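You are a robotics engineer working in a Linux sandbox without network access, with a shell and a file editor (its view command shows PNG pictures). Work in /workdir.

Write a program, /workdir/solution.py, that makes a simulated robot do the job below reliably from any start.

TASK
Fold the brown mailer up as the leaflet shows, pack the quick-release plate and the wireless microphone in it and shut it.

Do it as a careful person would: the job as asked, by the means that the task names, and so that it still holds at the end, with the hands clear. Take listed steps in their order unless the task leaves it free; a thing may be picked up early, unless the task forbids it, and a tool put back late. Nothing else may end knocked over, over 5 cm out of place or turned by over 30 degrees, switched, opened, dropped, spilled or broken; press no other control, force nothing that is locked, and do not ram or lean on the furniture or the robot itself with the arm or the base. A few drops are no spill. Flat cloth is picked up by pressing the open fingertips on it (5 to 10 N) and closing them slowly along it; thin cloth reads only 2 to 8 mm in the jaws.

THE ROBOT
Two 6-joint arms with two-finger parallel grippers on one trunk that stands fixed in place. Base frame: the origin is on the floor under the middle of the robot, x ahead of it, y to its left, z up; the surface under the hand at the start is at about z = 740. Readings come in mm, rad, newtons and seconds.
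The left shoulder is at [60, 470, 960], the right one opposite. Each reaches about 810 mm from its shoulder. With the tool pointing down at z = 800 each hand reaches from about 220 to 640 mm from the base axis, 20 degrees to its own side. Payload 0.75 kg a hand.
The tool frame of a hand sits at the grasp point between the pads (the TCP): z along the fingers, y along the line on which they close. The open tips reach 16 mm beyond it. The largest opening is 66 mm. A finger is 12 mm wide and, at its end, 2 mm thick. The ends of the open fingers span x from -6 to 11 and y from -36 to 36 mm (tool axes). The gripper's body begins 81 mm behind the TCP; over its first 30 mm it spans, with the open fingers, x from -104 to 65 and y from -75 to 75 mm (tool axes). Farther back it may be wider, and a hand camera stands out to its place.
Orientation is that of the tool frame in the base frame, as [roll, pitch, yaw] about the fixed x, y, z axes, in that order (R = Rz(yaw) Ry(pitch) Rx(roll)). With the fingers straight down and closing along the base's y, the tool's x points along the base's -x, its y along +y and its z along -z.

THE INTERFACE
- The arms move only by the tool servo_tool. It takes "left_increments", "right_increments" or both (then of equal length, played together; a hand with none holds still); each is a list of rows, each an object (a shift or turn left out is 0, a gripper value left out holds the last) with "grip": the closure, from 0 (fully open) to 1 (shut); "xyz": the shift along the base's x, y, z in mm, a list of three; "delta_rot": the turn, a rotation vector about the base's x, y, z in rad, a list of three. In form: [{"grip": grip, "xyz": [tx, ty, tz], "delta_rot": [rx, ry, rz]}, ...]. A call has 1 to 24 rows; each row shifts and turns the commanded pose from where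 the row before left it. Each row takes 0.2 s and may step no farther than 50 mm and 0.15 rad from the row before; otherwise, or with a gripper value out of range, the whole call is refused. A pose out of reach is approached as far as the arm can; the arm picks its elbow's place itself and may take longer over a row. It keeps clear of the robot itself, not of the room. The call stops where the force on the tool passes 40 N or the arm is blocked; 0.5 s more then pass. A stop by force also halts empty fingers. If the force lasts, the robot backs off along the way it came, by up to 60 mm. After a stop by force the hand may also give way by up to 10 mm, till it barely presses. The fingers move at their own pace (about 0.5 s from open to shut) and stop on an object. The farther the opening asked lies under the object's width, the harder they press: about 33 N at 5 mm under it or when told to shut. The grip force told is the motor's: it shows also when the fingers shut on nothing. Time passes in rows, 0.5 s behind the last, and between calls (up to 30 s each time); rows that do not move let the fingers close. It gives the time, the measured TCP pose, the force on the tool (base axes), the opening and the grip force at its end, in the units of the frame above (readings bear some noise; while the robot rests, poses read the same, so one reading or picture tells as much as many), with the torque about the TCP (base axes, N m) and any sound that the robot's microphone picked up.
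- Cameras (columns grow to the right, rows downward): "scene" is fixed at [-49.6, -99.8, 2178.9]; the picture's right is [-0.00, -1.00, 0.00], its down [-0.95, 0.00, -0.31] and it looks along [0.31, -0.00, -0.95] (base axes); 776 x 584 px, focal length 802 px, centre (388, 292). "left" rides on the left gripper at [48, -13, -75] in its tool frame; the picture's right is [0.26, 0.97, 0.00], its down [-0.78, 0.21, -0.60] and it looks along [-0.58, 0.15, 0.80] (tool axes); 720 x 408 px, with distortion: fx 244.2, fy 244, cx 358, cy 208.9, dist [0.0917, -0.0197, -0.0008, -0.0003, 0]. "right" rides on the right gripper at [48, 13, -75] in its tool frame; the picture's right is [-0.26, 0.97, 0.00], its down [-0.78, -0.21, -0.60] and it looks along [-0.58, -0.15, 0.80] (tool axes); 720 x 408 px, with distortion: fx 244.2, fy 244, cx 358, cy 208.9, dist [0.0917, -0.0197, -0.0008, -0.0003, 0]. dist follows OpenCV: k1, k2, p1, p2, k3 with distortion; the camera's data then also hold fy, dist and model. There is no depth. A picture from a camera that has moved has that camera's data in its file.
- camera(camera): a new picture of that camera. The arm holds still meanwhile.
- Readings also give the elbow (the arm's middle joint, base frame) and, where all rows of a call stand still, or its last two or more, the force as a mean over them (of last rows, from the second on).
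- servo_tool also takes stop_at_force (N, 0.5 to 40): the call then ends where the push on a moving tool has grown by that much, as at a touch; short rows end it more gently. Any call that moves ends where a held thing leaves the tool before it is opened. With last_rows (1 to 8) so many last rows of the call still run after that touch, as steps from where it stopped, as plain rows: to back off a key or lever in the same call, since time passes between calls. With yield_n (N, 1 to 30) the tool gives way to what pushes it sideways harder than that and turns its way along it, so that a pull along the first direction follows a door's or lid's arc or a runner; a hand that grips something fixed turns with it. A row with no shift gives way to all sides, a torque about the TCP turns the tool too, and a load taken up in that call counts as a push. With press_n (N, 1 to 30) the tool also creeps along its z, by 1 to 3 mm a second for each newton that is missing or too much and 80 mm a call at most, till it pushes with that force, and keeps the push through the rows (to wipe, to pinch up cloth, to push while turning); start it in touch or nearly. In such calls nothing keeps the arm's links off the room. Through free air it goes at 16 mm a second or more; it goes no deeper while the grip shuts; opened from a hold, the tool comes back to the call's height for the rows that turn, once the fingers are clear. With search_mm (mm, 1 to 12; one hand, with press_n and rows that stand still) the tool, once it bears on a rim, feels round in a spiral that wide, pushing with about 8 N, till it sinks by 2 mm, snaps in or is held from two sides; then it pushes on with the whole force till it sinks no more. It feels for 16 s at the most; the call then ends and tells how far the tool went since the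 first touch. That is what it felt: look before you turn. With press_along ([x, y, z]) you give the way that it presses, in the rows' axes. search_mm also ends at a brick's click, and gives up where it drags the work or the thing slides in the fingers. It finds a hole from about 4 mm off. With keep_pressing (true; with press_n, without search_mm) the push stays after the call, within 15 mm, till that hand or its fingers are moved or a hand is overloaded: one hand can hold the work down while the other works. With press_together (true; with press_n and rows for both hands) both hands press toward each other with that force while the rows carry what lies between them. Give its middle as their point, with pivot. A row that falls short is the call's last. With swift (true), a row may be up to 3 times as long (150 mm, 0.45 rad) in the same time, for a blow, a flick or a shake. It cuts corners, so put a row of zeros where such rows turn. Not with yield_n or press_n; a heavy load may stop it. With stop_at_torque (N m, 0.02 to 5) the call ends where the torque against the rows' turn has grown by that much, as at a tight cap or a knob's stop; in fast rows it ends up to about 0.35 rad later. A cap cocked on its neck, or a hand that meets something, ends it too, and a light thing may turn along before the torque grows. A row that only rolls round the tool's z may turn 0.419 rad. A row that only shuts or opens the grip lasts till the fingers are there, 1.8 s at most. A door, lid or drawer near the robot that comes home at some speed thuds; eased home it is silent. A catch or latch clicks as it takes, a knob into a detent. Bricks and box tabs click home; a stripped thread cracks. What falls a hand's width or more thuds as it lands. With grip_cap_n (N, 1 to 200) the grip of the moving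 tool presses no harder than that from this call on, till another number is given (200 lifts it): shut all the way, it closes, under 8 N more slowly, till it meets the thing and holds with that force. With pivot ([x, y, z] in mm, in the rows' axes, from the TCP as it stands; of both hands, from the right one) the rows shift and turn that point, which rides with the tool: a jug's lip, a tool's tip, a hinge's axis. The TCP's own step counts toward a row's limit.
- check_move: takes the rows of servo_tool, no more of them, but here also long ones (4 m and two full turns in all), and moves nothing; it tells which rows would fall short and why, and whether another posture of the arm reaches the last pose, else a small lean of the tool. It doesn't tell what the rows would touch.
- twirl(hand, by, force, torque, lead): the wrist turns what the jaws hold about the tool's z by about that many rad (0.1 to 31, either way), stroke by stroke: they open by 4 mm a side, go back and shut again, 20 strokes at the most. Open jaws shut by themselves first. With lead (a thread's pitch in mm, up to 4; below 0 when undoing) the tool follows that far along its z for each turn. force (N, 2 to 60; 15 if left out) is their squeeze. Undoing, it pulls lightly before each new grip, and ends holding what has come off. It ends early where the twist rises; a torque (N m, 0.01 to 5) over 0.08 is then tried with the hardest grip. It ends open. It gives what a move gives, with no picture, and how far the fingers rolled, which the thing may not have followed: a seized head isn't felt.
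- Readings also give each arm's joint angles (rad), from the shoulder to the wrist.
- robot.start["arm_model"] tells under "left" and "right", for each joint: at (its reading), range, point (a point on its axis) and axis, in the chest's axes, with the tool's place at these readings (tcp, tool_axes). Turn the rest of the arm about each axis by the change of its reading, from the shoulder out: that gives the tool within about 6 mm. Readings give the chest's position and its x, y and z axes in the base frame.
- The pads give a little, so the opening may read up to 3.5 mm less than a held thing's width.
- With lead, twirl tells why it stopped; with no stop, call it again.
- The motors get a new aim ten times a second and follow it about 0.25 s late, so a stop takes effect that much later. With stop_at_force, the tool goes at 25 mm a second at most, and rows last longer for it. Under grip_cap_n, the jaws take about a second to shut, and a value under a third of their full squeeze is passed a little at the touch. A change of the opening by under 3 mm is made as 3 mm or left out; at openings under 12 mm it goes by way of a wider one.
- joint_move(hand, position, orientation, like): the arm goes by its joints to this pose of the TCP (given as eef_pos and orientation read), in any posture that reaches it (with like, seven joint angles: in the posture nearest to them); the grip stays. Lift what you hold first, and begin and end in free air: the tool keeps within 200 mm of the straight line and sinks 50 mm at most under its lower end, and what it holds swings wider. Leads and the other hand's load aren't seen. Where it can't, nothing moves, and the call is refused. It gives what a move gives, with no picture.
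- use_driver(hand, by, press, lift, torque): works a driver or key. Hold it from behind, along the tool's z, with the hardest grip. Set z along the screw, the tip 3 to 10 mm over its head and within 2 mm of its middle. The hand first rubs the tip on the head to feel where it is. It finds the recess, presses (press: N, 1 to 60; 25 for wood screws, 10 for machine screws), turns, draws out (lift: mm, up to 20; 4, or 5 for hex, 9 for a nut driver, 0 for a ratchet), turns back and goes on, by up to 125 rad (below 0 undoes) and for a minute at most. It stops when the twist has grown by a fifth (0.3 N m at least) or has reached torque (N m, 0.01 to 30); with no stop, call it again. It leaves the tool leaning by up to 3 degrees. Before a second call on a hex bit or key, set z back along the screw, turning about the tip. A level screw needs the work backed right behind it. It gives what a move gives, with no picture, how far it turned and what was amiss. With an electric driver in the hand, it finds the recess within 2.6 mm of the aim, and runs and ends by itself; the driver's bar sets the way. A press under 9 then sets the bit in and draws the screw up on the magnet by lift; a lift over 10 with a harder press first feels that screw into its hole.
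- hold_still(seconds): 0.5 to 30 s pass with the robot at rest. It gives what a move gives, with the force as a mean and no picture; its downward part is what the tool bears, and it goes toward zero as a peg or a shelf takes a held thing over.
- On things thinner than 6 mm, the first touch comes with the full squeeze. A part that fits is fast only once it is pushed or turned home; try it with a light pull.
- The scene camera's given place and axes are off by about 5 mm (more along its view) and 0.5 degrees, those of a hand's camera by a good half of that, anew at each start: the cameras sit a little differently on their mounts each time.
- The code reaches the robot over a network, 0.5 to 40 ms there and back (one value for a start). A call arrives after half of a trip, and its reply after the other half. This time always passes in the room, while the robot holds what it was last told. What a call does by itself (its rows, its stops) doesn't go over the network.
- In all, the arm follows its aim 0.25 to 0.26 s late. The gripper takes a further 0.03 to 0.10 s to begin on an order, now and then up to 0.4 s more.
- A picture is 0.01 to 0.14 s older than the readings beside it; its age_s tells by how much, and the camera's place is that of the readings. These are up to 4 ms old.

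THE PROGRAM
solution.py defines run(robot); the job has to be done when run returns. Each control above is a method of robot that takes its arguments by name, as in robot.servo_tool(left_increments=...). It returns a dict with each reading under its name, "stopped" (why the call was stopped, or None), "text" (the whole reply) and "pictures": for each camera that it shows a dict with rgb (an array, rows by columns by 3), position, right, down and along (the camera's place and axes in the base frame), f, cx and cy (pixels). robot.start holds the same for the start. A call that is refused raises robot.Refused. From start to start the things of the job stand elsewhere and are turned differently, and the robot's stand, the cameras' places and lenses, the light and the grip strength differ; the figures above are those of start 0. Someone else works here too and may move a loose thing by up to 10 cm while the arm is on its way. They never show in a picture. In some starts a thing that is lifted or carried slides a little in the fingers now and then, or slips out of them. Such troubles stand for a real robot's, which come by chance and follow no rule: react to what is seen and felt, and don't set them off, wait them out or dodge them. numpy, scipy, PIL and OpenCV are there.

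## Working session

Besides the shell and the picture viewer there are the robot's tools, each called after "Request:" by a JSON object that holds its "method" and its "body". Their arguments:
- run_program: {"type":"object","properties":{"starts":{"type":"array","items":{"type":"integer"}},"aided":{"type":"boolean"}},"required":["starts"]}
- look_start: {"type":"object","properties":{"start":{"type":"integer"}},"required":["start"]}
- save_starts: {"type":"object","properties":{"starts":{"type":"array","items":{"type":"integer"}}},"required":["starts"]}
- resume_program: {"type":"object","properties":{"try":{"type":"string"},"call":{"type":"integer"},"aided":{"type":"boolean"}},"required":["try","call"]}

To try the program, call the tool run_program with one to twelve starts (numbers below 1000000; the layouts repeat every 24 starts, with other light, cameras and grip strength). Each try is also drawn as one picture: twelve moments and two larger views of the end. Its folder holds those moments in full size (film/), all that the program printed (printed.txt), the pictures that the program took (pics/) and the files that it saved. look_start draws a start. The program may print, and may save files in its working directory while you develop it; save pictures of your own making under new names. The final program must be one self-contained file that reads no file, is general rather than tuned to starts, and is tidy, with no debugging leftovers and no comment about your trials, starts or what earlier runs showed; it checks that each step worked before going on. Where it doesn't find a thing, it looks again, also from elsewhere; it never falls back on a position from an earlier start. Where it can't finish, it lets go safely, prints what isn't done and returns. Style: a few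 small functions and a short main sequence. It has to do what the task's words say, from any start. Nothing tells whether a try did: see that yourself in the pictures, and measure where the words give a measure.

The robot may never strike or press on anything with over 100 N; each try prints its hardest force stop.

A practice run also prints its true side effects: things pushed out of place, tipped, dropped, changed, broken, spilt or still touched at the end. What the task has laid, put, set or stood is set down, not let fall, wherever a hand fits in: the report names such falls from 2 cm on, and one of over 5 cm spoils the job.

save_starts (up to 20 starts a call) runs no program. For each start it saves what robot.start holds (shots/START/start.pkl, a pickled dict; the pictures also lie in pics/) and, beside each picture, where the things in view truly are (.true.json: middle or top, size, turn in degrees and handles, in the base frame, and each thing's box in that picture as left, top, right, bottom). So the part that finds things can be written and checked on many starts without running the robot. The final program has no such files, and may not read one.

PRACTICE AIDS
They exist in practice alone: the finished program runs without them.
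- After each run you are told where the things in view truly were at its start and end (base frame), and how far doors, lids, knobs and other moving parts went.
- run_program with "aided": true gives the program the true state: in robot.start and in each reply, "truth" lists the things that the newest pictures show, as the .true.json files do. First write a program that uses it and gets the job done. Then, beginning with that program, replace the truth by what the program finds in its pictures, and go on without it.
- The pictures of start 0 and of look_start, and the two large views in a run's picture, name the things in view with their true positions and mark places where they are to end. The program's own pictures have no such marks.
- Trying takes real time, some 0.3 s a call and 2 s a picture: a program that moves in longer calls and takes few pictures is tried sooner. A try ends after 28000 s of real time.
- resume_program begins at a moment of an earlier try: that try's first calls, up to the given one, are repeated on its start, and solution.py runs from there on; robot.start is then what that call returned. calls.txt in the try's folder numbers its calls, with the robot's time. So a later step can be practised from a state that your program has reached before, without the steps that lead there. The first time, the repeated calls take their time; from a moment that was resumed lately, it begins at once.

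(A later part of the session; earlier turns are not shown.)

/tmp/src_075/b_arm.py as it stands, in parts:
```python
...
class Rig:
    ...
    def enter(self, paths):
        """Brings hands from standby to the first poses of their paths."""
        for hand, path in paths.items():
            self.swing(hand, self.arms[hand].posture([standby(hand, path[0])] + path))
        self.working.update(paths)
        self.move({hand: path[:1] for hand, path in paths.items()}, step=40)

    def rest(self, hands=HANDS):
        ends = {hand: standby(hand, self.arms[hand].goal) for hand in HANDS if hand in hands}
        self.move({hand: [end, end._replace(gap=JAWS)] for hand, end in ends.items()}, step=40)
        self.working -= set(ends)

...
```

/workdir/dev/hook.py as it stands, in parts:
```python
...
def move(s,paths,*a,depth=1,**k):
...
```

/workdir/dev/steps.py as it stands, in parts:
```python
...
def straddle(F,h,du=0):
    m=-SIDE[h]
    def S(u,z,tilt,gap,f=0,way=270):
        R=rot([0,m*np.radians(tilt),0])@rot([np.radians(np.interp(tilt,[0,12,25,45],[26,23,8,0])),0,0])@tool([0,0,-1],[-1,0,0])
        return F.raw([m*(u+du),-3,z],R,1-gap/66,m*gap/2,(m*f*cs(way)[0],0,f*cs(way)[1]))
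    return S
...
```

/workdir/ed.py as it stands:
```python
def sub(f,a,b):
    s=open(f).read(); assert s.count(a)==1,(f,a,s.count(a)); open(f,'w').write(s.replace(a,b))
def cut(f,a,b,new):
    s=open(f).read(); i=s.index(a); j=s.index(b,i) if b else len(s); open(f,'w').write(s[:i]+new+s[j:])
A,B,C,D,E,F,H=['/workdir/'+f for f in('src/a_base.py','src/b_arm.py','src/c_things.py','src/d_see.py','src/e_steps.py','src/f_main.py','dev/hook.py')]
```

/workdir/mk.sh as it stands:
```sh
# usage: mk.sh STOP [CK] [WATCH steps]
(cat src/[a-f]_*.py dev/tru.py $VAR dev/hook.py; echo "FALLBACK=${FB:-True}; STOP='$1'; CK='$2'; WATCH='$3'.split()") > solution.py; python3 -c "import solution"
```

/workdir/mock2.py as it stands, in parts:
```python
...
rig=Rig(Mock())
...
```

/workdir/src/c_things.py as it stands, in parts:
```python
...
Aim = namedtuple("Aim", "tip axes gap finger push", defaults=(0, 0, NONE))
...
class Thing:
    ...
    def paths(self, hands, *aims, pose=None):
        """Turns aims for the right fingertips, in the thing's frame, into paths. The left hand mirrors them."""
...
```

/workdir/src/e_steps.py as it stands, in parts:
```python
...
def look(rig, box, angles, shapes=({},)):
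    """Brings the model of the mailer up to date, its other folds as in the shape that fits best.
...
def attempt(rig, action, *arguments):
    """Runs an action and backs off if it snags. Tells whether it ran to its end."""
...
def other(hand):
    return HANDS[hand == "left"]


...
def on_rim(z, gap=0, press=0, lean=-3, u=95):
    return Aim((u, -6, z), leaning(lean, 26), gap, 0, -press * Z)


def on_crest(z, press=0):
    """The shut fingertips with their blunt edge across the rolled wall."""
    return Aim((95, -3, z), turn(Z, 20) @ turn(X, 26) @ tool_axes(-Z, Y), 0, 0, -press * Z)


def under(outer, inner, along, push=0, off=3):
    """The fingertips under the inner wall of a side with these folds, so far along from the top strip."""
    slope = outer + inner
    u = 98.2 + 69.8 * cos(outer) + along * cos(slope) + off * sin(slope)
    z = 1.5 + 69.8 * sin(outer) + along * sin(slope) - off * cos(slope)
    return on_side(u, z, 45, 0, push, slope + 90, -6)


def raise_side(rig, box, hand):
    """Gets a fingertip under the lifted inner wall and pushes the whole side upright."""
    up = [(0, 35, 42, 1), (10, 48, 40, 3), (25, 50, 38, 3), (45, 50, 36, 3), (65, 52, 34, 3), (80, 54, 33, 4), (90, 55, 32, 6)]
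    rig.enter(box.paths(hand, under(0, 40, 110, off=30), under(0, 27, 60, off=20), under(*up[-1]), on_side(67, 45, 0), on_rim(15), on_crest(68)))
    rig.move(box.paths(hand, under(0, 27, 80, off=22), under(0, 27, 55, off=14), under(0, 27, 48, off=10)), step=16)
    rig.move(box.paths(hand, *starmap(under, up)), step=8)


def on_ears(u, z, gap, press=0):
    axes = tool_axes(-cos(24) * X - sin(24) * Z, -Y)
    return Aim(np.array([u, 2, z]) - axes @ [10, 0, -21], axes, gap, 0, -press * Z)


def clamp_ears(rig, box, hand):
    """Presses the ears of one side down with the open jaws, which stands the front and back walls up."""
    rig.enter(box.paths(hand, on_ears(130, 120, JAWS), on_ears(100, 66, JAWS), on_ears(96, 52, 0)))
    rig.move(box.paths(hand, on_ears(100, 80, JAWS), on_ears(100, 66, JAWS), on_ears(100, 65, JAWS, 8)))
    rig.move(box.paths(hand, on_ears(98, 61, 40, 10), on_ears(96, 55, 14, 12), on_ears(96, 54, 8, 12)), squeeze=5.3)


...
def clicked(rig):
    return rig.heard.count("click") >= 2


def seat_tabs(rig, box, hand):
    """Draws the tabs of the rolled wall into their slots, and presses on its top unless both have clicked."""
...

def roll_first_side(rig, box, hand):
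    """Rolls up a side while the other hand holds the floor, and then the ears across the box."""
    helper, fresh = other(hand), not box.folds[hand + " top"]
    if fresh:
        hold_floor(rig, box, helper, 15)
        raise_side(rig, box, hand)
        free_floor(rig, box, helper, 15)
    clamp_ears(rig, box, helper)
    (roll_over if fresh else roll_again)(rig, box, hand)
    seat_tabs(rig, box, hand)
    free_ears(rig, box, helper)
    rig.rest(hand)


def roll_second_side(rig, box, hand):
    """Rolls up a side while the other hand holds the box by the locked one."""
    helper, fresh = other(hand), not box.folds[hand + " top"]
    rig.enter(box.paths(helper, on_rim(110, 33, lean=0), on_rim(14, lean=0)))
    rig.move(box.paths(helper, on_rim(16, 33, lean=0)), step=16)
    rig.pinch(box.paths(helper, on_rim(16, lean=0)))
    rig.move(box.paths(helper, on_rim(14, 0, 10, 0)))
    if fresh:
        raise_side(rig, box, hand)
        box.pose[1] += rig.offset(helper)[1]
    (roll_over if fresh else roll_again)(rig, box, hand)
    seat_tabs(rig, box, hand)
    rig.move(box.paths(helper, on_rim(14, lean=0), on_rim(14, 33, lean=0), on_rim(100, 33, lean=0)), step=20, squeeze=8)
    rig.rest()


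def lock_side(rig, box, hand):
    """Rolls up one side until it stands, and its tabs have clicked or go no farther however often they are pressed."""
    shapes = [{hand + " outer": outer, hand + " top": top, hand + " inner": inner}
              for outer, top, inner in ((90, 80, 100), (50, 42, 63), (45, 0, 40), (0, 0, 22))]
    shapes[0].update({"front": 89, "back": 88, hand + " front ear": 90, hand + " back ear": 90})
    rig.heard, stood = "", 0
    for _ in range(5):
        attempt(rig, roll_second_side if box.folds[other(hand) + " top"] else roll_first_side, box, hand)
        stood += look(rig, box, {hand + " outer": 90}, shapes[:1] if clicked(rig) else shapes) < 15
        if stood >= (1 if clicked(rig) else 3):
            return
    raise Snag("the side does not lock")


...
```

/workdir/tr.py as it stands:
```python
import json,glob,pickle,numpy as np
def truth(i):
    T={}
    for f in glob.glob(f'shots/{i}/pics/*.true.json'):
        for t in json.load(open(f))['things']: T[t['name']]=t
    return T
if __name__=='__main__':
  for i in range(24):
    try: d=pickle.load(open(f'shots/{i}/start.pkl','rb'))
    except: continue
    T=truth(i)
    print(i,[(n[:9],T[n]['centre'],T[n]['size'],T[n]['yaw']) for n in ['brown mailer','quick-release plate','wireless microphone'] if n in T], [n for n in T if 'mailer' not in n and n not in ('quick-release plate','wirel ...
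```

```bash
cd /workdir && export OMP_NUM_THREADS=1 OPENBLAS_NUM_THREADS=1 && cp -r src /tmp/src_078 && python3 - <<'EOF'
from ed import *
sub(E,'''    up = [(0, 35, 42, 1), (10, 48, 40, 3),''','''    up = [(0, 35, 46, 1, 8), (10, 48, 42, 3, 4),''')
sub(E,'''under(0, 27, 80, off=22), under(0, 27, 55, off=14), under(0, 27, 48, off=10)), step=16)''','''under(0, 21, 80, off=16), under(0, 21, 60, off=14), under(0, 21, 48, off=11)), step=16)''')
sub(E,'''    return Aim(np.array([u, 2, z]) - axes''','''    return Aim(np.array([u, 1 + gap / 16, z]) - axes''')
sub(E,'''on_ears(98, 61, 40, 10), on_ears(96, 55, 14, 12), on_ears(96, 54, 8, 12)), squeeze=5.3)''','''on_ears(98, 59, 40, 11), on_ears(96, 52, 14, 14), on_ears(96, 51, 8, 14)), squeeze=5.3)''')
sub(E,'''def roll_first_side(rig, box, hand):''','''def straddle(rig, box, hand):
    rig.enter(box.paths(hand, on_rim(110, 33, lean=0), on_rim(14, lean=0), on_crest(68)))
    rig.move(box.paths(hand, on_rim(16, 33, lean=0)), step=16)


def seat_again(rig, box, hand):
    straddle(rig, box, hand)
    seat_tabs(rig, box, hand)
    rig.rest(hand)


def roll_first_side(rig, box, hand):''')
sub(E,'''    rig.enter(box.paths(helper, on_rim(110, 33, lean=0), on_rim(14, lean=0)))
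    rig.move(box.paths(helper, on_rim(16, 33, lean=0)), step=16)
''','''    straddle(rig, box, helper)
''')
sub(E,'''    rig.heard, stood = "", 0
    for _ in range(5):
        attempt(rig, roll_second_side if box.folds[other(hand) + " top"] else roll_first_side, box, hand)
        stood += look(rig, box, {hand + " outer": 90}, shapes[:1] if clicked(rig) else shapes) < 15
        if stood''','''    roll = roll_second_side if box.folds[other(hand) + " top"] else roll_first_side
    rig.heard, stood = "", 0
    for _ in range(6):
        attempt(rig, seat_again if stood else roll, box, hand)
        stands = look(rig, box, {hand + " outer": 90}, shapes[:1] if clicked(rig) else shapes) < 15
        stood = stands * (stood + 1)
        if stood''')
EOF
cat mock2.py | head -50; FB=False sh mk.sh "" "" "clamp_ears close_side" && python3 smoke.py 0 1 | tail -4; python3 mock2.py 13 lockL | tail -30
```

```text
"""kinematic dry run: python3 mock2.py [layout]"""
import pickle,sys,glob,time,os
exec(''.join(open(f).read() for f in sorted(glob.glob('/workdir/src/[a-f]_*.py'))))
sys.path.insert(0,'dev'); import shape
from tr import truth
np.set_printoptions(suppress=True,precision=1,linewidth=170)
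N=int(sys.argv[1]) if len(sys.argv)>1 else 13; low={}; WORK=[]
import json; LEAF=json.load(open('dev/leaf.json'))
class Mock:
    class Refused(Exception): pass
    def __init__(s): s.start=pickle.load(open(f'shots/{N}/start.pkl','rb')); s.t=0; s.n=0; s.pics=0
    def reply(s):
        r=dict(stopped=None,text='',time=s.t,heard='click, click' if s.n%int(os.environ.get('CLICK',13))==0 else ''); s.n+=1
        for h,a in rig.arms.items():
            p,R=a.forward(a.q)[:2]; r.update({h+'_eef_pos':p,h+'_orientation':Rotation.from_matrix(R).as_euler('xyz'),h+'_joint angles':np.insert(a.q,2,0),h+'_ft_force':NONE,h+'_finger_force':30,h+'_width':45 if a.goal.gap==33 else max(a.goal.gap,8)})
        return r
    def joint_move(s,hand,position,orientation,like):
        a=rig.arms[hand]; s.t+=1.5
        for t in np.linspace(0,1,14): check({hand:(blend(a.q,np.delete(like,2),t),a.goal.gap)},False)
        return s.reply()
    def servo_tool(s,**k):
        n=max(len(v) for m,v in k.items() if 'incr' in m); s.t+=.5+.2*n
        for i in range(n): check({h:Q[h].pop(0) for h in HANDS if h+'_increments' in k},True)
        return s.reply()
Q={h:[] for h in HANDS}; _cmd=Arm.command
def command(a,pose):
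    r=_cmd(a,pose); h=[k for k in HANDS if rig.arms[k] is a][0]; Q[h].append((a.q,pose.gap)); e=np.linalg.norm(a.tool_pose(a.q)[0]-pose.place)
    if e>1: note('IK'+h[0],-e,'')
    if pose.place[2]<960 and abs(pose.place[1])<230 and (np.any(pose.push) or pose.gap<1): WORK.append(a.q)
    return r
Arm.command=command
def note(k,v,tag):
    if v<low.get(k,(999,))[0]: low[k]=(v,tag)
def grid(n):
    o=np.array(box.panels[n].outline,float); e=np.concatenate([np.linspace(a,b,5) for a,b in zip(o,np.roll(o,1,0))]); c=o.mean(0); e=np.concatenate([c+(e-c)*k for k in(1,.5)]); return np.c_[e,0*e[:,0]]
def check(now,servo):
    S={h:now.get(h,(a.q,a.goal.gap)) for h,a in rig.arms.items()}; P={h:rig.arms[h].forward(S[h][0])[:2] for h in HANDS}; G={h:1-S[h][1]/66 for h in HANDS}
    C={h:shape.cloud(h,G[h])@P[h][1].T+P[h][0] for h in HANDS}
    if np.linalg.norm(P['left'][0]-P['right'][0])<330:
        d,i,n,h=min((*shape.who(h,G[h],*P[h],C[o][::2]),h) for h,o in(HANDS,HANDS[::-1])); note('hands',d,f'{h[0]}.{n}/{shape.NAMES[2*i//125]}')
    ax,org=box.frames(); names=list(box.panels)
    for h in now:
        c=C[h]; q=S[h][0]; k=h[0]; note('plat'+k,np.maximum(c[:,0]-176,c[:,2]-838).min(),''); note('low'+k,c[1000:,2].min()-740,'')
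        lim=rig.arms[h].limits; j=np.minimum(q-lim[:,0],lim[:,1]-q); note('lim'+k,j.min()*100,f'J{j.argmin()+1}'); note('elb'+k,q[2]*35,'')
        if servo: note('J5'+k,abs(q[4])*60,'')
        for li,(lx,ly,lyaw) in LEAF.items():
            uv=(c[:,:2]-[lx,ly])@turn(Z,lyaw)[:2,:2]; d=np.maximum.reduce([(-96+(c[:,2]-740)/1.37-uv[:,1])*.8,np.abs(uv[:,0])-210,c[:,2]-1005]); note('leaf'+k,d.min(),f"{li}.{shape.NAMES[d.argmin()//125]}@{c[d.argmin()].round()}")
        for n in names:
            if n in WATCH or not servo:
                i=names.index(n); X_=GR[n]@ax[i].T+org[i]
   ! 524  click, click
   ! 533  click, click
END call 539 t 402
calls 402
survey leafr(14.b0@[ 618. -286.  969.])=31
parkR leafr(14.a1@[ 493. -320.  754.])=8
back lowl=6 lowr=6 leafr(14.dummy@[ 519. -238.  825.])=22
front lowl=6 lowr=6 leafr(14.rail@[ 471. -230.  777.])=33 l:lid(rail)=-4 l:left wing(dummy)=-20 r:lid(rail)=-4 r:right wing(dummy)=-20 hands(r.rail/rail)=40
earsR leafr(14.rail@[ 537. -259.  808.])=-1 hands(l.a1/a0)=33 r:right wing(rail)=0
earsL hands(r.b1/b0)=33 l:left wing(rail)=0
lockR liml(J2)=39 limr(J5)=40 leafr(14.b0@[ 618. -286.  969.])=31
lockL hands(l.rail/rail)=30
time 559 calls 306 pics 118
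```

Request:
{"method": "run_program", "body": {"starts": [91,135,154,160,161,162,164,165,166,167,168,169], "aided": true}}

```text
start 91: the program ran to its end; ended at 1000 s after 622 calls; force stops 0; side effects: none; picture: runs/079_start91/film.png
truly, at the start (base frame, mm): brown mailer middle [411.0, -49.0, 741.0], turned 138.0 degrees; quick-release plate middle [476.0, 329.0, 748.0], turned 112.0 degrees; brown mailer inside top [409.0, -52.0, 743.0], turned 138.0 degrees; wireless microphone middle [406.0, -409.0, 749.0], turned 137.0 degrees; brown mailer right front ear middle [383.0, 101.0, 741.0], turned to -0.0 degrees (shut 90.0, open 0.0); brown mailer right wall top middle [290.0, 62.0, 741.0], turned to 0.0 degrees (shut 90.0, open 0.0); brown mailer right inner wall middle [264.0, 85.0, 741.0], turned to 0.0 degrees (shut 90.0, open 0.0); brown mailer left lid wing middle [368.0, -261.0, 741.0], turned to 0.0 degrees (shut 90.0, open 0.0); brown mailer right outer wall middle [315.0, 38.0, 741.0], turned to 0.0 degrees (shut 90.0, open 0.0); brown mailer left back ear middle [440.0, -199.0, 741.0], turned to 0.0 degrees (shut 90.0, open 0.0); brown mailer lid middle [287.0, -186.0, 741.0], turned to -0.0 degrees (shut 90.0, open 0.0); brown mailer back wall middle [349.0, -118.0, 741.0], turned to -0.0 degrees (shut 90.0, open 0.0); brown mailer right back ear middle [259.0, -34.0, 741.0], turned to 0.0 degrees (shut 90.0, open 0.0); brown mailer front wall middle [474.0, 19.0, 741.0], turned to 0.0 degrees (shut 90.0, open 0.0); brown mailer tuck flap middle [228.0, -250.0, 741.0], turned to -0.0 degrees (shut 90.0, open 0.0); brown mailer left outer wall middle [507.0, -137.0, 741.0], turned to 0.0 degrees (shut 90.0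, open 0.0)
truly, at the end (base frame, mm): brown mailer left wall top middle [354.0, 96.0, 805.0], turned to 80.0 degrees (shut 90.0, open 0.0); brown mailer left outer wall middle [353.0, 100.0, 773.0], turned to 89.6 degrees (shut 90.0, open 0.0); brown mailer right wall top middle [375.0, -93.0, 805.0], turned to 79.7 degrees (shut 90.0, open 0.0); brown mailer left inner wall middle [354.0, 93.0, 775.0], turned to 99.3 degrees (shut 90.0, open 0.0); brown mailer right outer wall middle [375.0, -96.0, 773.0], turned to 89.6 degrees (shut 90.0, open 0.0); brown mailer left lid wing middle [355.0, 89.0, 779.0], turned to 89.1 degrees (shut 90.0, open 0.0); brown mailer right inner wall middle [374.0, -89.0, 775.0], turned to 99.6 degrees (shut 90.0, open 0.0); brown mailer lid middle [365.0, 2.0, 802.0], turned to 91.5 degrees (shut 90.0, open 0.0); brown mailer front wall middle [303.0, -5.0, 773.0], turned to 89.3 degrees (shut 90.0, open 0.0); brown mailer tuck flap middle [306.0, -5.0, 772.0], turned to 88.1 degrees (shut 90.0, open 0.0); brown mailer back wall middle [425.0, 9.0, 773.0], turned to 90.7 degrees (shut 90.0, open 0.0); leaflet middle [764.0, -387.0, 873.0], turned -89.0 degrees
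truly, parts that move: brown mailer right front ear turns from 90 (shut) to 0 (open) degrees: -0 at the start, -16.2 to 171.3 on the way, 89.6 at the end; brown mailer right wall top turns from 90 (shut) to 0 (open) degrees: 0 at the start, 0 to 93.9 on the way, 79.7 at the end; brown mailer right inner wall turns from 90 (shut) to 0 (open) degrees: 0 at the start, 0 to 108.2 on the way, 99.6 at the end; brown mailer left lid wing turns from 90 (shut) to 0 (open) degrees: 0 at the start, -0.4 to 104.6 on the way, 89.1 at the end; brown mailer right outer wall turns from 90 (shut) to 0 (open) degrees: 0 at the start, -0.2 to 94.5 on the way, 89.6 at the end; brown mailer left back ear turns from 90 (shut) to 0 (open) degrees: 0 at the start, -17.1 to 164.3 on the way, 89.5 at the end; brown mailer lid turns from 90 (shut) to 0 (open) degrees: -0 at the start, -2 to 91.5 on the way, 91.5 at the end; brown mailer back wall turns from 90 (shut) to 0 (open) degrees: -0 at the start, -0.1 to 138.4 on the way, 90.7 at the end

start 135: the program ran to its end; ended at 998 s after 620 calls; force stops 0; side effects: none; picture: runs/079_start135/film.png
truly, at the start (base frame, mm): brown mailer middle [337.0, 22.0, 741.0], turned 162.0 degrees; quick-release plate middle [407.0, 220.0, 748.0], turned -65.0 degrees; brown mailer inside top [335.0, 18.0, 743.0], turned 162.0 degrees; wireless microphone middle [481.0, -379.0, 749.0], turned -29.0 degrees; brown mailer left lid wing middle [384.0, -189.0, 741.0], turned to 0.0 degrees (shut 90.0, open 0.0); brown mailer left back ear middle [425.0, -103.0, 741.0], turned to 0.0 degrees (shut 90.0, open 0.0); brown mailer lid middle [279.0, -154.0, 741.0], turned to -0.0 degrees (shut 90.0, open 0.0); brown mailer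 tuck flap middle [252.0, -237.0, 741.0], turned to -0.0 degrees (shut 90.0, open 0.0); brown mailer back wall middle [308.0, -67.0, 741.0], turned to -0.0 degrees (shut 90.0, open 0.0); brown mailer left outer wall middle [460.0, -19.0, 741.0], turned to 0.0 degrees (shut 90.0, open 0.0); brown mailer left wall top middle [493.0, -29.0, 741.0], turned to 0.0 degrees (shut 90.0, open 0.0); brown mailer left inner wall middle [526.0, -40.0, 741.0], turned to 0.0 degrees (shut 90.0, open 0.0); brown mailer right outer wall middle [213.0, 62.0, 741.0], turned to 0.0 degrees (shut 90.0, open 0.0); brown mailer right front ear middle [249.0, 147.0, 741.0], turned to -0.0 degrees (shut 90.0, open 0.0); brown mailer front wall middle [366.0, 110.0, 741.0], turned to 0.0 degrees (shut 90.0, open 0.0); brown mailer right wall top middle [180.0, 73.0, 741.0], turned to 0.0 degrees (shut 90.0, open 0.0)
truly, at the end (base frame, mm): brown mailer left wall top middle [365.0, 97.0, 805.0], turned to 80.0 degrees (shut 90.0, open 0.0); brown mailer right wall top middle [360.0, -93.0, 805.0], turned to 80.6 degrees (shut 90.0, open 0.0); brown mailer left outer wall middle [365.0, 100.0, 773.0], turned to 89.6 degrees (shut 90.0, open 0.0); brown mailer right outer wall middle [360.0, -97.0, 773.0], turned to 89.6 degrees (shut 90.0, open 0.0); brown mailer left inner wall middle [365.0, 93.0, 775.0], turned to 99.2 degrees (shut 90.0, open 0.0); brown mailer left lid wing middle [365.0, 89.0, 779.0], turned to 89.1 degrees (shut 90.0, open 0.0); brown mailer right inner wall middle [360.0, -90.0, 775.0], turned to 98.7 degrees (shut 90.0, open 0.0); brown mailer right lid wing middle [361.0, -86.0, 779.0], turned to 89.1 degrees (shut 90.0, open 0.0); brown mailer lid middle [363.0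, 2.0, 802.0], turned to 91.4 degrees (shut 90.0, open 0.0); brown mailer front wall middle [300.0, 3.0, 773.0], turned to 89.2 degrees (shut 90.0, open 0.0); brown mailer tuck flap middle [304.0, 3.0, 772.0], turned to 88.2 degrees (shut 90.0, open 0.0); brown mailer back wall middle [423.0, 0.0, 773.0], turned to 90.8 degrees (shut 90.0, open 0.0); leaflet middle [717.0, -389.0, 873.0], turned -89.0 degrees
truly, parts that move: brown mailer left lid wing turns from 90 (shut) to 0 (open) degrees: 0 at the start, 0 to 103.8 on the way, 89.1 at the end; brown mailer left back ear turns from 90 (shut) to 0 (open) degrees: 0 at the start, -16.7 to 166.5 on the way, 89.5 at the end; brown mailer lid turns from 90 (shut) to 0 (open) degrees: -0 at the start, -1.9 to 91.4 on the way, 91.4 at the end; brown mailer tuck flap turns from 90 (shut) to 0 (open) degrees: -0 at the start, -0 to 119.4 on the way, 88.2 at the end; brown mailer back wall turns from 90 (shut) to 0 (open) degrees: -0 at the start, -0.3 to 138.5 on the way, 90.8 at the end; brown mailer left outer wall turns from 90 (shut) to 0 (open) degrees: 0 at the start, -0.4 to 90.4 on the way, 89.6 at the end; brown mailer left wall top turns from 90 (shut) to 0 (open) degrees: 0 at the start, 0 to 99.3 on the way, 80 at the end; brown mailer left inner wall turns from 90 (shut) to 0 (open) degrees: 0 at the start, 0 to 107.6 on the way, 99.2 at the end
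Backing off: the item is not in the fingers

start 154: the program ran to its end; ended at 981 s after 595 calls; force stops 0; side effects: none; picture: runs/079_start154/film.png
truly, at the start (base frame, mm): brown mailer middle [388.0, 63.0, 741.0], turned 155.0 degrees; quick-release plate middle [549.0, 282.0, 748.0], turned -150.0 degrees; brown mailer inside top [386.0, 59.0, 743.0], turned 155.0 degrees; wireless microphone middle [430.0, -253.0, 749.0], turned -131.0 degrees; brown mailer left lid wing middle [409.0, -152.0, 741.0], turned to 0.0 degrees (shut 90.0, open 0.0); brown mailer lid middle [310.0, -104.0, 741.0], turned to -0.0 degrees (shut 90.0, open 0.0); brown mailer left back ear middle [460.0, -72.0, 741.0], turned to 0.0 degrees (shut 90.0, open 0.0); brown mailer tuck flap middle [272.0, -183.0, 741.0], turned to -0.0 degrees (shut 90.0, open 0.0); brown mailer front wall middle [427.0, 147.0, 741.0], turned to 0.0 degrees (shut 90.0, open 0.0); brown mailer right front ear middle [316.0, 198.0, 741.0], turned to -0.0 degrees (shut 90.0, open 0.0); brown mailer back wall middle [348.0, -21.0, 741.0], turned to -0.0 degrees (shut 90.0, open 0.0); brown mailer left outer wall middle [506.0, 8.0, 741.0], turned to 0.0 degrees (shut 90.0, open 0.0); brown mailer right lid wing middle [209.0, -58.0, 741.0], turned to 0.0 degrees (shut 90.0, open 0.0); brown mailer left wall top middle [537.0, -7.0, 741.0], turned to 0.0 degrees (shut 90.0, open 0.0); brown mailer left front ear middle [538.0, 94.0, 741.0], turned to -0.0 degrees (shut 90.0, open 0.0); brown mailer left inner wall middle [568.0, -21.0, 741.0], turned to 0.0 degrees (shut 90.0, open 0.0)
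truly, at the end (base frame, mm): brown mailer middle [359.0, -1.0, 741.0], turned -88.0 degrees; brown mailer left wall top middle [356.0, 94.0, 805.0], turned to 79.9 degrees (shut 90.0, open 0.0); brown mailer right wall top middle [363.0, -96.0, 805.0], turned to 80.6 degrees (shut 90.0, open 0.0); brown mailer left outer wall middle [356.0, 98.0, 773.0], turned to 89.6 degrees (shut 90.0, open 0.0); brown mailer right outer wall middle [363.0, -99.0, 773.0], turned to 89.6 degrees (shut 90.0, open 0.0); brown mailer left inner wall middle [356.0, 91.0, 775.0], turned to 99.4 degrees (shut 90.0, open 0.0); brown mailer right inner wall middle [363.0, -92.0, 775.0], turned to 98.6 degrees (shut 90.0, open 0.0); brown mailer left lid wing middle [357.0, 87.0, 779.0], turned to 89.1 degrees (shut 90.0, open 0.0); brown mailer lid middle [360.0, -1.0, 802.0], turned to 91.5 degrees (shut 90.0, open 0.0); leaflet middle [695.0, -419.0, 873.0], turned -89.0 degrees; brown mailer front wall middle [298.0, -3.0, 773.0], turned to 89.3 degrees (shut 90.0, open 0.0); brown mailer back wall middle [420.0, 2.0, 773.0], turned to 90.7 degrees (shut 90.0, open 0.0)
truly, parts that move: brown mailer left lid wing turns from 90 (shut) to 0 (open) degrees: 0 at the start, -0.2 to 108.5 on the way, 89.1 at the end; brown mailer lid turns from 90 (shut) to 0 (open) degrees: -0 at the start, -1.2 to 91.5 on the way, 91.5 at the end; brown mailer left back ear turns from 90 (shut) to 0 (open) degrees: 0 at the start, -16.9 to 166 on the way, 89.6 at the end; brown mailer tuck flap turns from 90 (shut) to 0 (open) degrees: -0 at the start, -0 to 116.4 on the way, 88.1 at the end; brown mailer front wall turns from 90 (shut) to 0 (open) degrees: 0 at the start, -0.5 to 139.5 on the way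, 89.3 at the end; brown mailer right front ear turns from 90 (shut) to 0 (open) degrees: -0 at the start, -16.8 to 170.6 on the way, 89.5 at the end; brown mailer back wall turns from 90 (shut) to 0 (open) degrees: -0 at the start, -0.3 to 139.2 on the way, 90.7 at the end; brown mailer left outer wall turns from 90 (shut) to 0 (open) degrees: 0 at the start, 0 to 90.4 on the way, 89.6 at the end

start 160: the program ran to its end; ended at 926 s after 548 calls; force stops 0; side effects: none; picture: runs/079_start160/film.png
truly, at the start (base frame, mm): brown mailer middle [349.0, 15.0, 741.0], turned -63.0 degrees; quick-release plate middle [568.0, 307.0, 748.0], turned -68.0 degrees; brown mailer inside top [353.0, 17.0, 743.0], turned -63.0 degrees; wireless microphone middle [546.0, -235.0, 749.0], turned -74.0 degrees; brown mailer right front ear middle [322.0, -135.0, 741.0], turned to -0.0 degrees (shut 90.0, open 0.0); brown mailer right outer wall middle [407.0, -101.0, 741.0], turned to 0.0 degrees (shut 90.0, open 0.0); brown mailer right wall top middle [423.0, -132.0, 741.0], turned to 0.0 degrees (shut 90.0, open 0.0); brown mailer right inner wall middle [438.0, -163.0, 741.0], turned to 0.0 degrees (shut 90.0, open 0.0); brown mailer front wall middle [266.0, -26.0, 741.0], turned to 0.0 degrees (shut 90.0, open 0.0); brown mailer left wall top middle [275.0, 163.0, 741.0], turned to 0.0 degrees (shut 90.0, open 0.0); brown mailer left inner wall middle [260.0, 193.0, 741.0], turned to 0.0 degrees (shut 90.0, open 0.0); brown mailer left outer wall middle [291.0, 131.0, 741.0], turned to 0.0 degrees (shut 90.0, open 0.0); brown mailer left back ear middle [376.0, 166.0, 741.0], turned to 0.0 degrees (shut 90.0, open 0.0); brown mailer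 right back ear middle [486.0, -53.0, 741.0], turned to 0.0 degrees (shut 90.0, open 0.0); brown mailer left front ear middle [212.0, 83.0, 741.0], turned to -0.0 degrees (shut 90.0, open 0.0); brown mailer left lid wing middle [465.0, 197.0, 741.0], turned to 0.0 degrees (shut 90.0, open 0.0)
truly, at the end (base frame, mm): brown mailer left wall top middle [358.0, 103.0, 805.0], turned to 79.4 degrees (shut 90.0, open 0.0); brown mailer left outer wall middle [358.0, 106.0, 773.0], turned to 89.7 degrees (shut 90.0, open 0.0); brown mailer left inner wall middle [358.0, 99.0, 775.0], turned to 99.9 degrees (shut 90.0, open 0.0); brown mailer left lid wing middle [359.0, 95.0, 779.0], turned to 89.1 degrees (shut 90.0, open 0.0); brown mailer right wall top middle [364.0, -87.0, 805.0], turned to 80.6 degrees (shut 90.0, open 0.0); brown mailer right outer wall middle [364.0, -91.0, 773.0], turned to 89.6 degrees (shut 90.0, open 0.0); brown mailer right inner wall middle [364.0, -84.0, 775.0], turned to 98.6 degrees (shut 90.0, open 0.0); brown mailer right lid wing middle [364.0, -80.0, 779.0], turned to 89.1 degrees (shut 90.0, open 0.0); brown mailer lid middle [362.0, 8.0, 802.0], turned to 91.5 degrees (shut 90.0, open 0.0); brown mailer tuck flap middle [302.0, 6.0, 772.0], turned to 88.1 degrees (shut 90.0, open 0.0); brown mailer front wall middle [299.0, 6.0, 773.0], turned to 89.2 degrees (shut 90.0, open 0.0); brown mailer back wall middle [422.0, 10.0, 773.0], turned to 90.7 degrees (shut 90.0, open 0.0)
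truly, parts that move: brown mailer right front ear turns from 90 (shut) to 0 (open) degrees: -0 at the start, -16.5 to 170.9 on the way, 89.6 at the end; brown mailer right outer wall turns from 90 (shut) to 0 (open) degrees: 0 at the start, -0.1 to 95 on the way, 89.6 at the end; brown mailer right wall top turns from 90 (shut) to 0 (open) degrees: 0 at the start, 0 to 98.9 on the way, 80.6 at the end; brown mailer right inner wall turns from 90 (shut) to 0 (open) degrees: 0 at the start, 0 to 110.2 on the way, 98.6 at the end; brown mailer front wall turns from 90 (shut) to 0 (open) degrees: 0 at the start, -0.1 to 139.1 on the way, 89.2 at the end; brown mailer left wall top turns from 90 (shut) to 0 (open) degrees: 0 at the start, 0 to 99.1 on the way, 79.4 at the end; brown mailer left inner wall turns from 90 (shut) to 0 (open) degrees: 0 at the start, -0.1 to 109.1 on the way, 99.9 at the end; brown mailer left outer wall turns from 90 (shut) to 0 (open) degrees: 0 at the start, -0.3 to 90.4 on the way, 89.7 at the end

start 161: the program ran to its end; ended at 997 s after 634 calls; force stops 0; side effects: none; picture: runs/079_start161/film.png
truly, at the start (base frame, mm): brown mailer middle [365.0, -16.0, 741.0], turned -59.0 degrees; quick-release plate middle [634.0, 241.0, 748.0], turned -171.0 degrees; brown mailer inside top [368.0, -13.0, 743.0], turned -59.0 degrees; wireless microphone middle [284.0, -228.0, 749.0], turned -3.0 degrees; brown mailer right front ear middle [349.0, -168.0, 741.0], turned to -0.0 degrees (shut 90.0, open 0.0); brown mailer front wall middle [285.0, -63.0, 741.0], turned to 0.0 degrees (shut 90.0, open 0.0); brown mailer right outer wall middle [432.0, -127.0, 741.0], turned to 0.0 degrees (shut 90.0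, open 0.0); brown mailer right wall top middle [450.0, -157.0, 741.0], turned to 0.0 degrees (shut 90.0, open 0.0); brown mailer right inner wall middle [468.0, -186.0, 741.0], turned to 0.0 degrees (shut 90.0, open 0.0); brown mailer left wall top middle [279.0, 126.0, 741.0], turned to 0.0 degrees (shut 90.0, open 0.0); brown mailer left inner wall middle [262.0, 155.0, 741.0], turned to 0.0 degrees (shut 90.0, open 0.0); brown mailer left outer wall middle [297.0, 96.0, 741.0], turned to 0.0 degrees (shut 90.0, open 0.0); brown mailer left back ear middle [380.0, 137.0, 741.0], turned to 0.0 degrees (shut 90.0, open 0.0); brown mailer right back ear middle [506.0, -73.0, 741.0], turned to 0.0 degrees (shut 90.0, open 0.0); brown mailer back wall middle [444.0, 33.0, 741.0], turned to -0.0 degrees (shut 90.0, open 0.0); brown mailer left front ear middle [223.0, 42.0, 741.0], turned to -0.0 degrees (shut 90.0, open 0.0)
truly, at the end (base frame, mm): brown mailer middle [362.0, -3.0, 741.0], turned -87.0 degrees; brown mailer right wall top middle [367.0, -99.0, 805.0], turned to 81.0 degrees (shut 90.0, open 0.0); brown mailer right outer wall middle [367.0, -102.0, 773.0], turned to 89.6 degrees (shut 90.0, open 0.0); brown mailer left wall top middle [358.0, 92.0, 805.0], turned to 81.2 degrees (shut 90.0, open 0.0); brown mailer right inner wall middle [367.0, -95.0, 775.0], turned to 98.3 degrees (shut 90.0, open 0.0); brown mailer left outer wall middle [358.0, 95.0, 773.0], turned to 89.6 degrees (shut 90.0, open 0.0); brown mailer left inner wall middle [358.0, 88.0, 775.0], turned to 98.1 degrees (shut 90.0, open 0.0); brown mailer left lid wing middle [359.0, 84.0, 779.0], turned to 89.1 degrees (shut 90.0, open 0.0); brown mailer lid middle [363.0, -3.0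, 802.0], turned to 91.2 degrees (shut 90.0, open 0.0); brown mailer front wall middle [301.0, -6.0, 773.0], turned to 89.2 degrees (shut 90.0, open 0.0); brown mailer back wall middle [423.0, -1.0, 773.0], turned to 91.0 degrees (shut 90.0, open 0.0); leaflet middle [750.0, -277.0, 873.0], turned -80.0 degrees
truly, parts that move: brown mailer right front ear turns from 90 (shut) to 0 (open) degrees: -0 at the start, -17.1 to 172 on the way, 89.5 at the end; brown mailer front wall turns from 90 (shut) to 0 (open) degrees: 0 at the start, -0.6 to 138.6 on the way, 89.2 at the end; brown mailer right outer wall turns from 90 (shut) to 0 (open) degrees: 0 at the start, -0.3 to 92.9 on the way, 89.6 at the end; brown mailer right wall top turns from 90 (shut) to 0 (open) degrees: 0 at the start, 0 to 98.1 on the way, 81 at the end; brown mailer right inner wall turns from 90 (shut) to 0 (open) degrees: 0 at the start, 0 to 110.6 on the way, 98.3 at the end; brown mailer left wall top turns from 90 (shut) to 0 (open) degrees: 0 at the start, 0 to 98.2 on the way, 81.2 at the end; brown mailer left inner wall turns from 90 (shut) to 0 (open) degrees: 0 at the start, 0 to 110.2 on the way, 98.1 at the end; brown mailer left outer wall turns from 90 (shut) to 0 (open) degrees: 0 at the start, -0.1 to 90.4 on the way, 89.6 at the end
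Backing off: the microphone is not where it was
Backing off: the item is not in the fingers

start 162: the program ran to its end; ended at 916 s after 561 calls; force stops 0; side effects: none; picture: runs/079_start162/film.png
truly, at the start (base frame, mm): brown mailer middle [362.0, -87.0, 741.0], turned -71.0 degrees; quick-release plate middle [555.0, 177.0, 748.0], turned -87.0 degrees; brown mailer inside top [366.0, -86.0, 743.0], turned -71.0 degrees; wireless microphone middle [568.0, -228.0, 749.0], turned 86.0 degrees; brown mailer right inner wall middle [426.0, -276.0, 741.0], turned to 0.0 degrees (shut 90.0, open 0.0); brown mailer right wall top middle [415.0, -243.0, 741.0], turned to 0.0 degrees (shut 90.0, open 0.0); brown mailer right outer wall middle [403.0, -210.0, 741.0], turned to 0.0 degrees (shut 90.0, open 0.0); brown mailer left wall top middle [309.0, 69.0, 741.0], turned to 0.0 degrees (shut 90.0, open 0.0); brown mailer left inner wall middle [299.0, 102.0, 741.0], turned to 0.0 degrees (shut 90.0, open 0.0); brown mailer left outer wall middle [321.0, 36.0, 741.0], turned to 0.0 degrees (shut 90.0, open 0.0); brown mailer right back ear middle [488.0, -174.0, 741.0], turned to 0.0 degrees (shut 90.0, open 0.0); brown mailer left back ear middle [410.0, 58.0, 741.0], turned to 0.0 degrees (shut 90.0, open 0.0); brown mailer right front ear middle [314.0, -232.0, 741.0], turned to -0.0 degrees (shut 90.0, open 0.0); brown mailer left front ear middle [236.0, 0.0, 741.0], turned to -0.0 degrees (shut 90.0, open 0.0); brown mailer left lid wing middle [503.0, 77.0, 741.0], turned to 0.0 degrees (shut 90.0, open 0.0); brown mailer right lid wing middle [573.0, -132.0, 741.0], turned to 0.0 degrees (shut 90.0, open 0.0)
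truly, at the end (base frame, mm): brown mailer right wall top middle [358.0, -100.0, 805.0], turned to 82.3 degrees (shut 90.0, open 0.0); brown mailer right outer wall middle [358.0, -104.0, 773.0], turned to 89.6 degrees (shut 90.0, open 0.0); brown mailer left wall top middle [356.0, 90.0, 805.0], turned to 80.0 degrees (shut 90.0, open 0.0); brown mailer right inner wall middle [358.0, -97.0, 774.0], turned to 97.0 degrees (shut 90.0, open 0.0); brown mailer left outer wall middle [356.0, 93.0, 773.0], turned to 89.6 degrees (shut 90.0, open 0.0); brown mailer right lid wing middle [359.0, -93.0, 779.0], turned to 89.0 degrees (shut 90.0, open 0.0); brown mailer left inner wall middle [356.0, 86.0, 775.0], turned to 99.2 degrees (shut 90.0, open 0.0); brown mailer left lid wing middle [357.0, 82.0, 779.0], turned to 89.1 degrees (shut 90.0, open 0.0); brown mailer lid middle [358.0, -5.0, 802.0], turned to 91.2 degrees (shut 90.0, open 0.0); brown mailer front wall middle [295.0, -6.0, 773.0], turned to 89.2 degrees (shut 90.0, open 0.0); brown mailer tuck flap middle [298.0, -6.0, 772.0], turned to 88.4 degrees (shut 90.0, open 0.0); brown mailer back wall middle [418.0, -4.0, 773.0], turned to 91.1 degrees (shut 90.0, open 0.0)
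truly, parts that move: brown mailer right inner wall turns from 90 (shut) to 0 (open) degrees: 0 at the start, 0 to 106.7 on the way, 97 at the end; brown mailer right wall top turns from 90 (shut) to 0 (open) degrees: 0 at the start, 0 to 98.1 on the way, 82.3 at the end; brown mailer right outer wall turns from 90 (shut) to 0 (open) degrees: 0 at the start, 0 to 94.3 on the way, 89.6 at the end; brown mailer left wall top turns from 90 (shut) to 0 (open) degrees: 0 at the start, 0 to 98.2 on the way, 80 at the end; brown mailer left inner wall turns from 90 (shut) to 0 (open) degrees: 0 at the start, -0.1 to 110 on the way, 99.2 at the end; brown mailer left outer wall turns from 90 (shut) to 0 (open) degrees: 0 at the start, -0.3 to 90.4 on the way, 89.6 at the end; brown mailer right back ear turns from 90 (shut) to 0 (open) degrees: 0 at the start, -17.7 to 164.6 on the way, 89.5 at the end; brown mailer left back ear turns from 90 (shut) to 0 (open) degrees: 0 at the start, -16.5 to 165.2 on the way, 89.5 at the end

start 164: the program ran to its end; ended at 982 s after 597 calls; force stops 0; side effects: none; picture: runs/079_start164/film.png
truly, at the start (base frame, mm): brown mailer middle [373.0, -49.0, 741.0], turned 161.0 degrees; quick-release plate middle [310.0, 246.0, 748.0], turned -78.0 degrees; brown mailer inside top [371.0, -53.0, 743.0], turned 161.0 degrees; wireless microphone middle [484.0, -358.0, 749.0], turned 75.0 degrees; brown mailer left lid wing middle [417.0, -261.0, 741.0], turned to 0.0 degrees (shut 90.0, open 0.0); brown mailer right front ear middle [287.0, 77.0, 741.0], turned to -0.0 degrees (shut 90.0, open 0.0); brown mailer lid middle [313.0, -224.0, 741.0], turned to -0.0 degrees (shut 90.0, open 0.0); brown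 mailer left back ear middle [459.0, -176.0, 741.0], turned to 0.0 degrees (shut 90.0, open 0.0); brown mailer tuck flap middle [284.0, -307.0, 741.0], turned to -0.0 degrees (shut 90.0, open 0.0); brown mailer front wall middle [403.0, 38.0, 741.0], turned to 0.0 degrees (shut 90.0, open 0.0); brown mailer back wall middle [342.0, -137.0, 741.0], turned to -0.0 degrees (shut 90.0, open 0.0); brown mailer right outer wall middle [250.0, -7.0, 741.0], turned to 0.0 degrees (shut 90.0, open 0.0); brown mailer left outer wall middle [496.0, -91.0, 741.0], turned to 0.0 degrees (shut 90.0, open 0.0); brown mailer left wall top middle [529.0, -103.0, 741.0], turned to 0.0 degrees (shut 90.0, open 0.0); brown mailer right lid wing middle [208.0, -189.0, 741.0], turned to 0.0 degrees (shut 90.0, open 0.0); brown mailer left inner wall middle [561.0, -114.0, 741.0], turned to 0.0 degrees (shut 90.0, open 0.0)
truly, at the end (base frame, mm): brown mailer left wall top middle [361.0, 99.0, 805.0], turned to 80.4 degrees (shut 90.0, open 0.0); brown mailer right wall top middle [360.0, -92.0, 805.0], turned to 80.5 degrees (shut 90.0, open 0.0); brown mailer left outer wall middle [361.0, 102.0, 773.0], turned to 89.6 degrees (shut 90.0, open 0.0); brown mailer right outer wall middle [360.0, -95.0, 773.0], turned to 89.6 degrees (shut 90.0, open 0.0); brown mailer left inner wall middle [361.0, 95.0, 775.0], turned to 98.8 degrees (shut 90.0, open 0.0); brown mailer left lid wing middle [362.0, 91.0, 779.0], turned to 89.1 degrees (shut 90.0, open 0.0); brown mailer right inner wall middle [360.0, -88.0, 775.0], turned to 98.8 degrees (shut 90.0, open 0.0); brown mailer lid middle [361.0, 3.0, 802.0], turned to 91.5 degrees (shut 90.0, open 0.0); brown mailer front wall middle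 [299.0, 4.0, 773.0], turned to 89.3 degrees (shut 90.0, open 0.0); brown mailer back wall middle [422.0, 3.0, 773.0], turned to 90.7 degrees (shut 90.0, open 0.0); leaflet middle [707.0, -413.0, 873.0], turned -88.0 degrees
truly, parts that move: brown mailer left lid wing turns from 90 (shut) to 0 (open) degrees: 0 at the start, 0 to 106.5 on the way, 89.1 at the end; brown mailer right front ear turns from 90 (shut) to 0 (open) degrees: -0 at the start, -16.9 to 171.3 on the way, 89.5 at the end; brown mailer lid turns from 90 (shut) to 0 (open) degrees: -0 at the start, -1.9 to 91.5 on the way, 91.5 at the end; brown mailer left back ear turns from 90 (shut) to 0 (open) degrees: 0 at the start, -17.1 to 165.2 on the way, 89.6 at the end; brown mailer tuck flap turns from 90 (shut) to 0 (open) degrees: -0 at the start, -0 to 116.5 on the way, 88.1 at the end; brown mailer front wall turns from 90 (shut) to 0 (open) degrees: 0 at the start, -0.9 to 139.1 on the way, 89.3 at the end; brown mailer back wall turns from 90 (shut) to 0 (open) degrees: -0 at the start, -0.1 to 139.1 on the way, 90.7 at the end; brown mailer right outer wall turns from 90 (shut) to 0 (open) degrees: 0 at the start, 0 to 93.1 on the way, 89.6 at the end

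start 165: the program ran to its end; ended at 1091 s after 751 calls; force stops 1, the hardest at 40 N; side effects: return mic was dropped, not set down; wireless microphone was let fall 36 cm into its place; picture: runs/079_start165/film.png
truly, at the start (base frame, mm): brown mailer middle [321.0, -18.0, 741.0], turned -61.0 degrees; quick-release plate middle [570.0, 232.0, 748.0], turned 66.0 degrees; brown mailer inside top [324.0, -16.0, 743.0], turned -61.0 degrees; wireless microphone middle [286.0, -317.0, 749.0], turned -12.0 degrees; brown mailer right inner wall middle [416.0, -193.0, 741.0], turned to 0.0 degrees (shut 90.0, open 0.0); brown mailer right wall top middle [400.0, -162.0, 741.0], turned to 0.0 degrees (shut 90.0, open 0.0); brown mailer right outer wall middle [383.0, -132.0, 741.0], turned to 0.0 degrees (shut 90.0, open 0.0); leaflet middle [678.0, -387.0, 873.0], turned -104.0 degrees; brown mailer right front ear middle [299.0, -169.0, 741.0], turned to -0.0 degrees (shut 90.0, open 0.0); brown mailer right back ear middle [460.0, -81.0, 741.0], turned to 0.0 degrees (shut 90.0, open 0.0); brown mailer right lid wing middle [536.0, -26.0, 741.0], turned to 0.0 degrees (shut 90.0, open 0.0); brown mailer front wall middle [239.0, -62.0, 741.0], turned to 0.0 degrees (shut 90.0, open 0.0); brown mailer back wall middle [403.0, 27.0, 741.0], turned to -0.0 degrees (shut 90.0, open 0.0); brown mailer lid middle [483.0, 71.0, 741.0], turned to -0.0 degrees (shut 90.0, open 0.0); folded teal t-shirt middle [329.0, 1009.0, 771.0], turned -89.0 degrees; folded teal t-shirt middle [320.0, 1012.0, 750.0], turned -91.0 degrees
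truly, at the end (base frame, mm): brown mailer middle [284.0, 150.0, 741.0], turned -126.0 degrees; quick-release plate middle [308.0, 179.0, 751.0], turned -127.0 degrees; brown mailer inside top [287.0, 148.0, 743.0], turned -126.0 degrees; wireless microphone middle [447.0, -435.0, 749.0], turned 75.0 degrees; brown mailer left wall top middle [340.0, 227.0, 805.0], turned to 81.3 degrees (shut 90.0, open 0.0); brown mailer left outer wall middle [342.0, 229.0, 773.0], turned to 89.6 degrees (shut 90.0, open 0.0); brown mailer left lid wing middle [393.0, 207.0, 865.0], turned to 0.3 degrees (shut 90.0, open 0.0); brown mailer left inner wall middle [338.0, 224.0, 775.0], turned to 98.0 degrees (shut 90.0, open 0.0); brown mailer front wall middle [234.0, 187.0, 773.0], turned to 89.5 degrees (shut 90.0, open 0.0); brown mailer lid middle [328.0, 118.0, 864.0], turned to 5.6 degrees (shut 90.0, open 0.0); brown mailer tuck flap middle [320.0, 124.0, 951.0], turned to 0.7 degrees (shut 90.0, open 0.0); brown mailer back wall middle [333.0, 114.0, 773.0], turned to 90.7 degrees (shut 90.0, open 0.0); brown mailer right wall top middle [228.0, 73.0, 805.0], turned to 81.8 degrees (shut 90.0, open 0.0); brown mailer right front ear middle [200.0, 94.0, 772.0], turned to 89.5 degrees (shut 90.0, open 0.0); brown mailer right inner wall middle [230.0, 76.0, 774.0], turned to 97.5 degrees (shut 90.0, open 0.0); brown mailer right outer wall middle [226.0, 71.0, 773.0], turned to 89.6 degrees (shut 90.0, open 0.0)
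truly, parts that move: brown mailer right inner wall turns from 90 (shut) to 0 (open) degrees: 0 at the start, 0 to 104.9 on the way, 97.5 at the end; brown mailer right wall top turns from 90 (shut) to 0 (open) degrees: 0 at the start, 0 to 98.2 on the way, 81.8 at the end; brown mailer right outer wall turns from 90 (shut) to 0 (open) degrees: 0 at the start, -0.1 to 93.4 on the way, 89.6 at the end; brown mailer right front ear turns from 90 (shut) to 0 (open) degrees: -0 at the start, -16.4 to 168.6 on the way, 89.5 at the end; brown mailer right back ear turns from 90 (shut) to 0 (open) degrees: 0 at the start, -17.1 to 166 on the way, 89.6 at the end; brown mailer right lid wing turns from 90 (shut) to 0 (open) degrees: 0 at the start, 0 to 1.4 on the way, 1.3 at the end; brown mailer front wall turns from 90 (shut) to 0 (open) degrees: 0 at the start, 0 to 139.9 on the way, 89.5 at the end; brown mailer back wall turns from 90 (shut) to 0 (open) degrees: -0 at the start, -0.3 to 138.9 on the way, 90.7 at the end
Backing off: the item is not in the fingers
Backing off: stopped in row 9 (right hand): the force on the tool passed its limit at 40 N (the readings are from after the stop); the commanded pose is now the measured one
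Backing off: the microphone is not where it was
Backing off: right hand out of reach, approached as far as the arm can
Backing off: right hand out of reach, approached as far as the arm can
Backing off: right hand out of reach, approached as far as the arm can
Backing off: right hand out of reach, approached as far as the arm can
FAIL tuck the card does not stay folded

start 166: the program ran to its end; ended at 977 s after 621 calls; force stops 0; side effects: none; picture: runs/079_start166/film.png
truly, at the start (base frame, mm): brown mailer middle [367.0, -24.0, 741.0], turned -161.0 degrees; quick-release plate middle [423.0, 269.0, 748.0], turned -108.0 degrees; brown mailer inside top [368.0, -28.0, 743.0], turned -161.0 degrees; wireless microphone middle [400.0, -438.0, 749.0], turned -165.0 degrees; brown mailer front wall middle [336.0, 63.0, 741.0], turned to 0.0 degrees (shut 90.0, open 0.0); brown mailer lid middle [427.0, -198.0, 741.0], turned to -0.0 degrees (shut 90.0, open 0.0); brown mailer right lid wing middle [323.0, -236.0, 741.0], turned to 0.0 degrees (shut 90.0, open 0.0); brown mailer tuck flap middle [456.0, -281.0, 741.0], turned to -0.0 degrees (shut 90.0, open 0.0); brown mailer back wall middle [397.0, -112.0, 741.0], turned to -0.0 degrees (shut 90.0, open 0.0); brown mailer left front ear middle [452.0, 103.0, 741.0], turned to -0.0 degrees (shut 90.0, open 0.0); brown mailer right back ear middle [281.0, -151.0, 741.0], turned to 0.0 degrees (shut 90.0, open 0.0); brown mailer right front ear middle [221.0, 22.0, 741.0], turned to -0.0 degrees (shut 90.0, open 0.0); brown mailer left lid wing middle [532.0, -163.0, 741.0], turned to 0.0 degrees (shut 90.0, open 0.0); brown mailer left outer wall middle [489.0, 18.0, 741.0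], turned to 0.0 degrees (shut 90.0, open 0.0); brown mailer left back ear middle [512.0, -71.0, 741.0], turned to 0.0 degrees (shut 90.0, open 0.0); brown mailer right outer wall middle [244.0, -67.0, 741.0], turned to 0.0 degrees (shut 90.0, open 0.0)
truly, at the end (base frame, mm): brown mailer right wall top middle [362.0, -105.0, 805.0], turned to 82.2 degrees (shut 90.0, open 0.0); brown mailer right outer wall middle [362.0, -108.0, 773.0], turned to 89.6 degrees (shut 90.0, open 0.0); brown mailer right inner wall middle [362.0, -101.0, 774.0], turned to 97.0 degrees (shut 90.0, open 0.0); brown mailer left wall top middle [357.0, 85.0, 805.0], turned to 79.6 degrees (shut 90.0, open 0.0); brown mailer left outer wall middle [356.0, 89.0, 773.0], turned to 89.7 degrees (shut 90.0, open 0.0); brown mailer left inner wall middle [357.0, 81.0, 775.0], turned to 99.7 degrees (shut 90.0, open 0.0); brown mailer left lid wing middle [357.0, 77.0, 779.0], turned to 89.0 degrees (shut 90.0, open 0.0); brown mailer lid middle [360.0, -10.0, 802.0], turned to 91.5 degrees (shut 90.0, open 0.0); brown mailer front wall middle [297.0, -12.0, 773.0], turned to 89.2 degrees (shut 90.0, open 0.0); brown mailer back wall middle [420.0, -8.0, 773.0], turned to 90.7 degrees (shut 90.0, open 0.0); leaflet middle [716.0, -410.0, 873.0], turned -88.0 degrees
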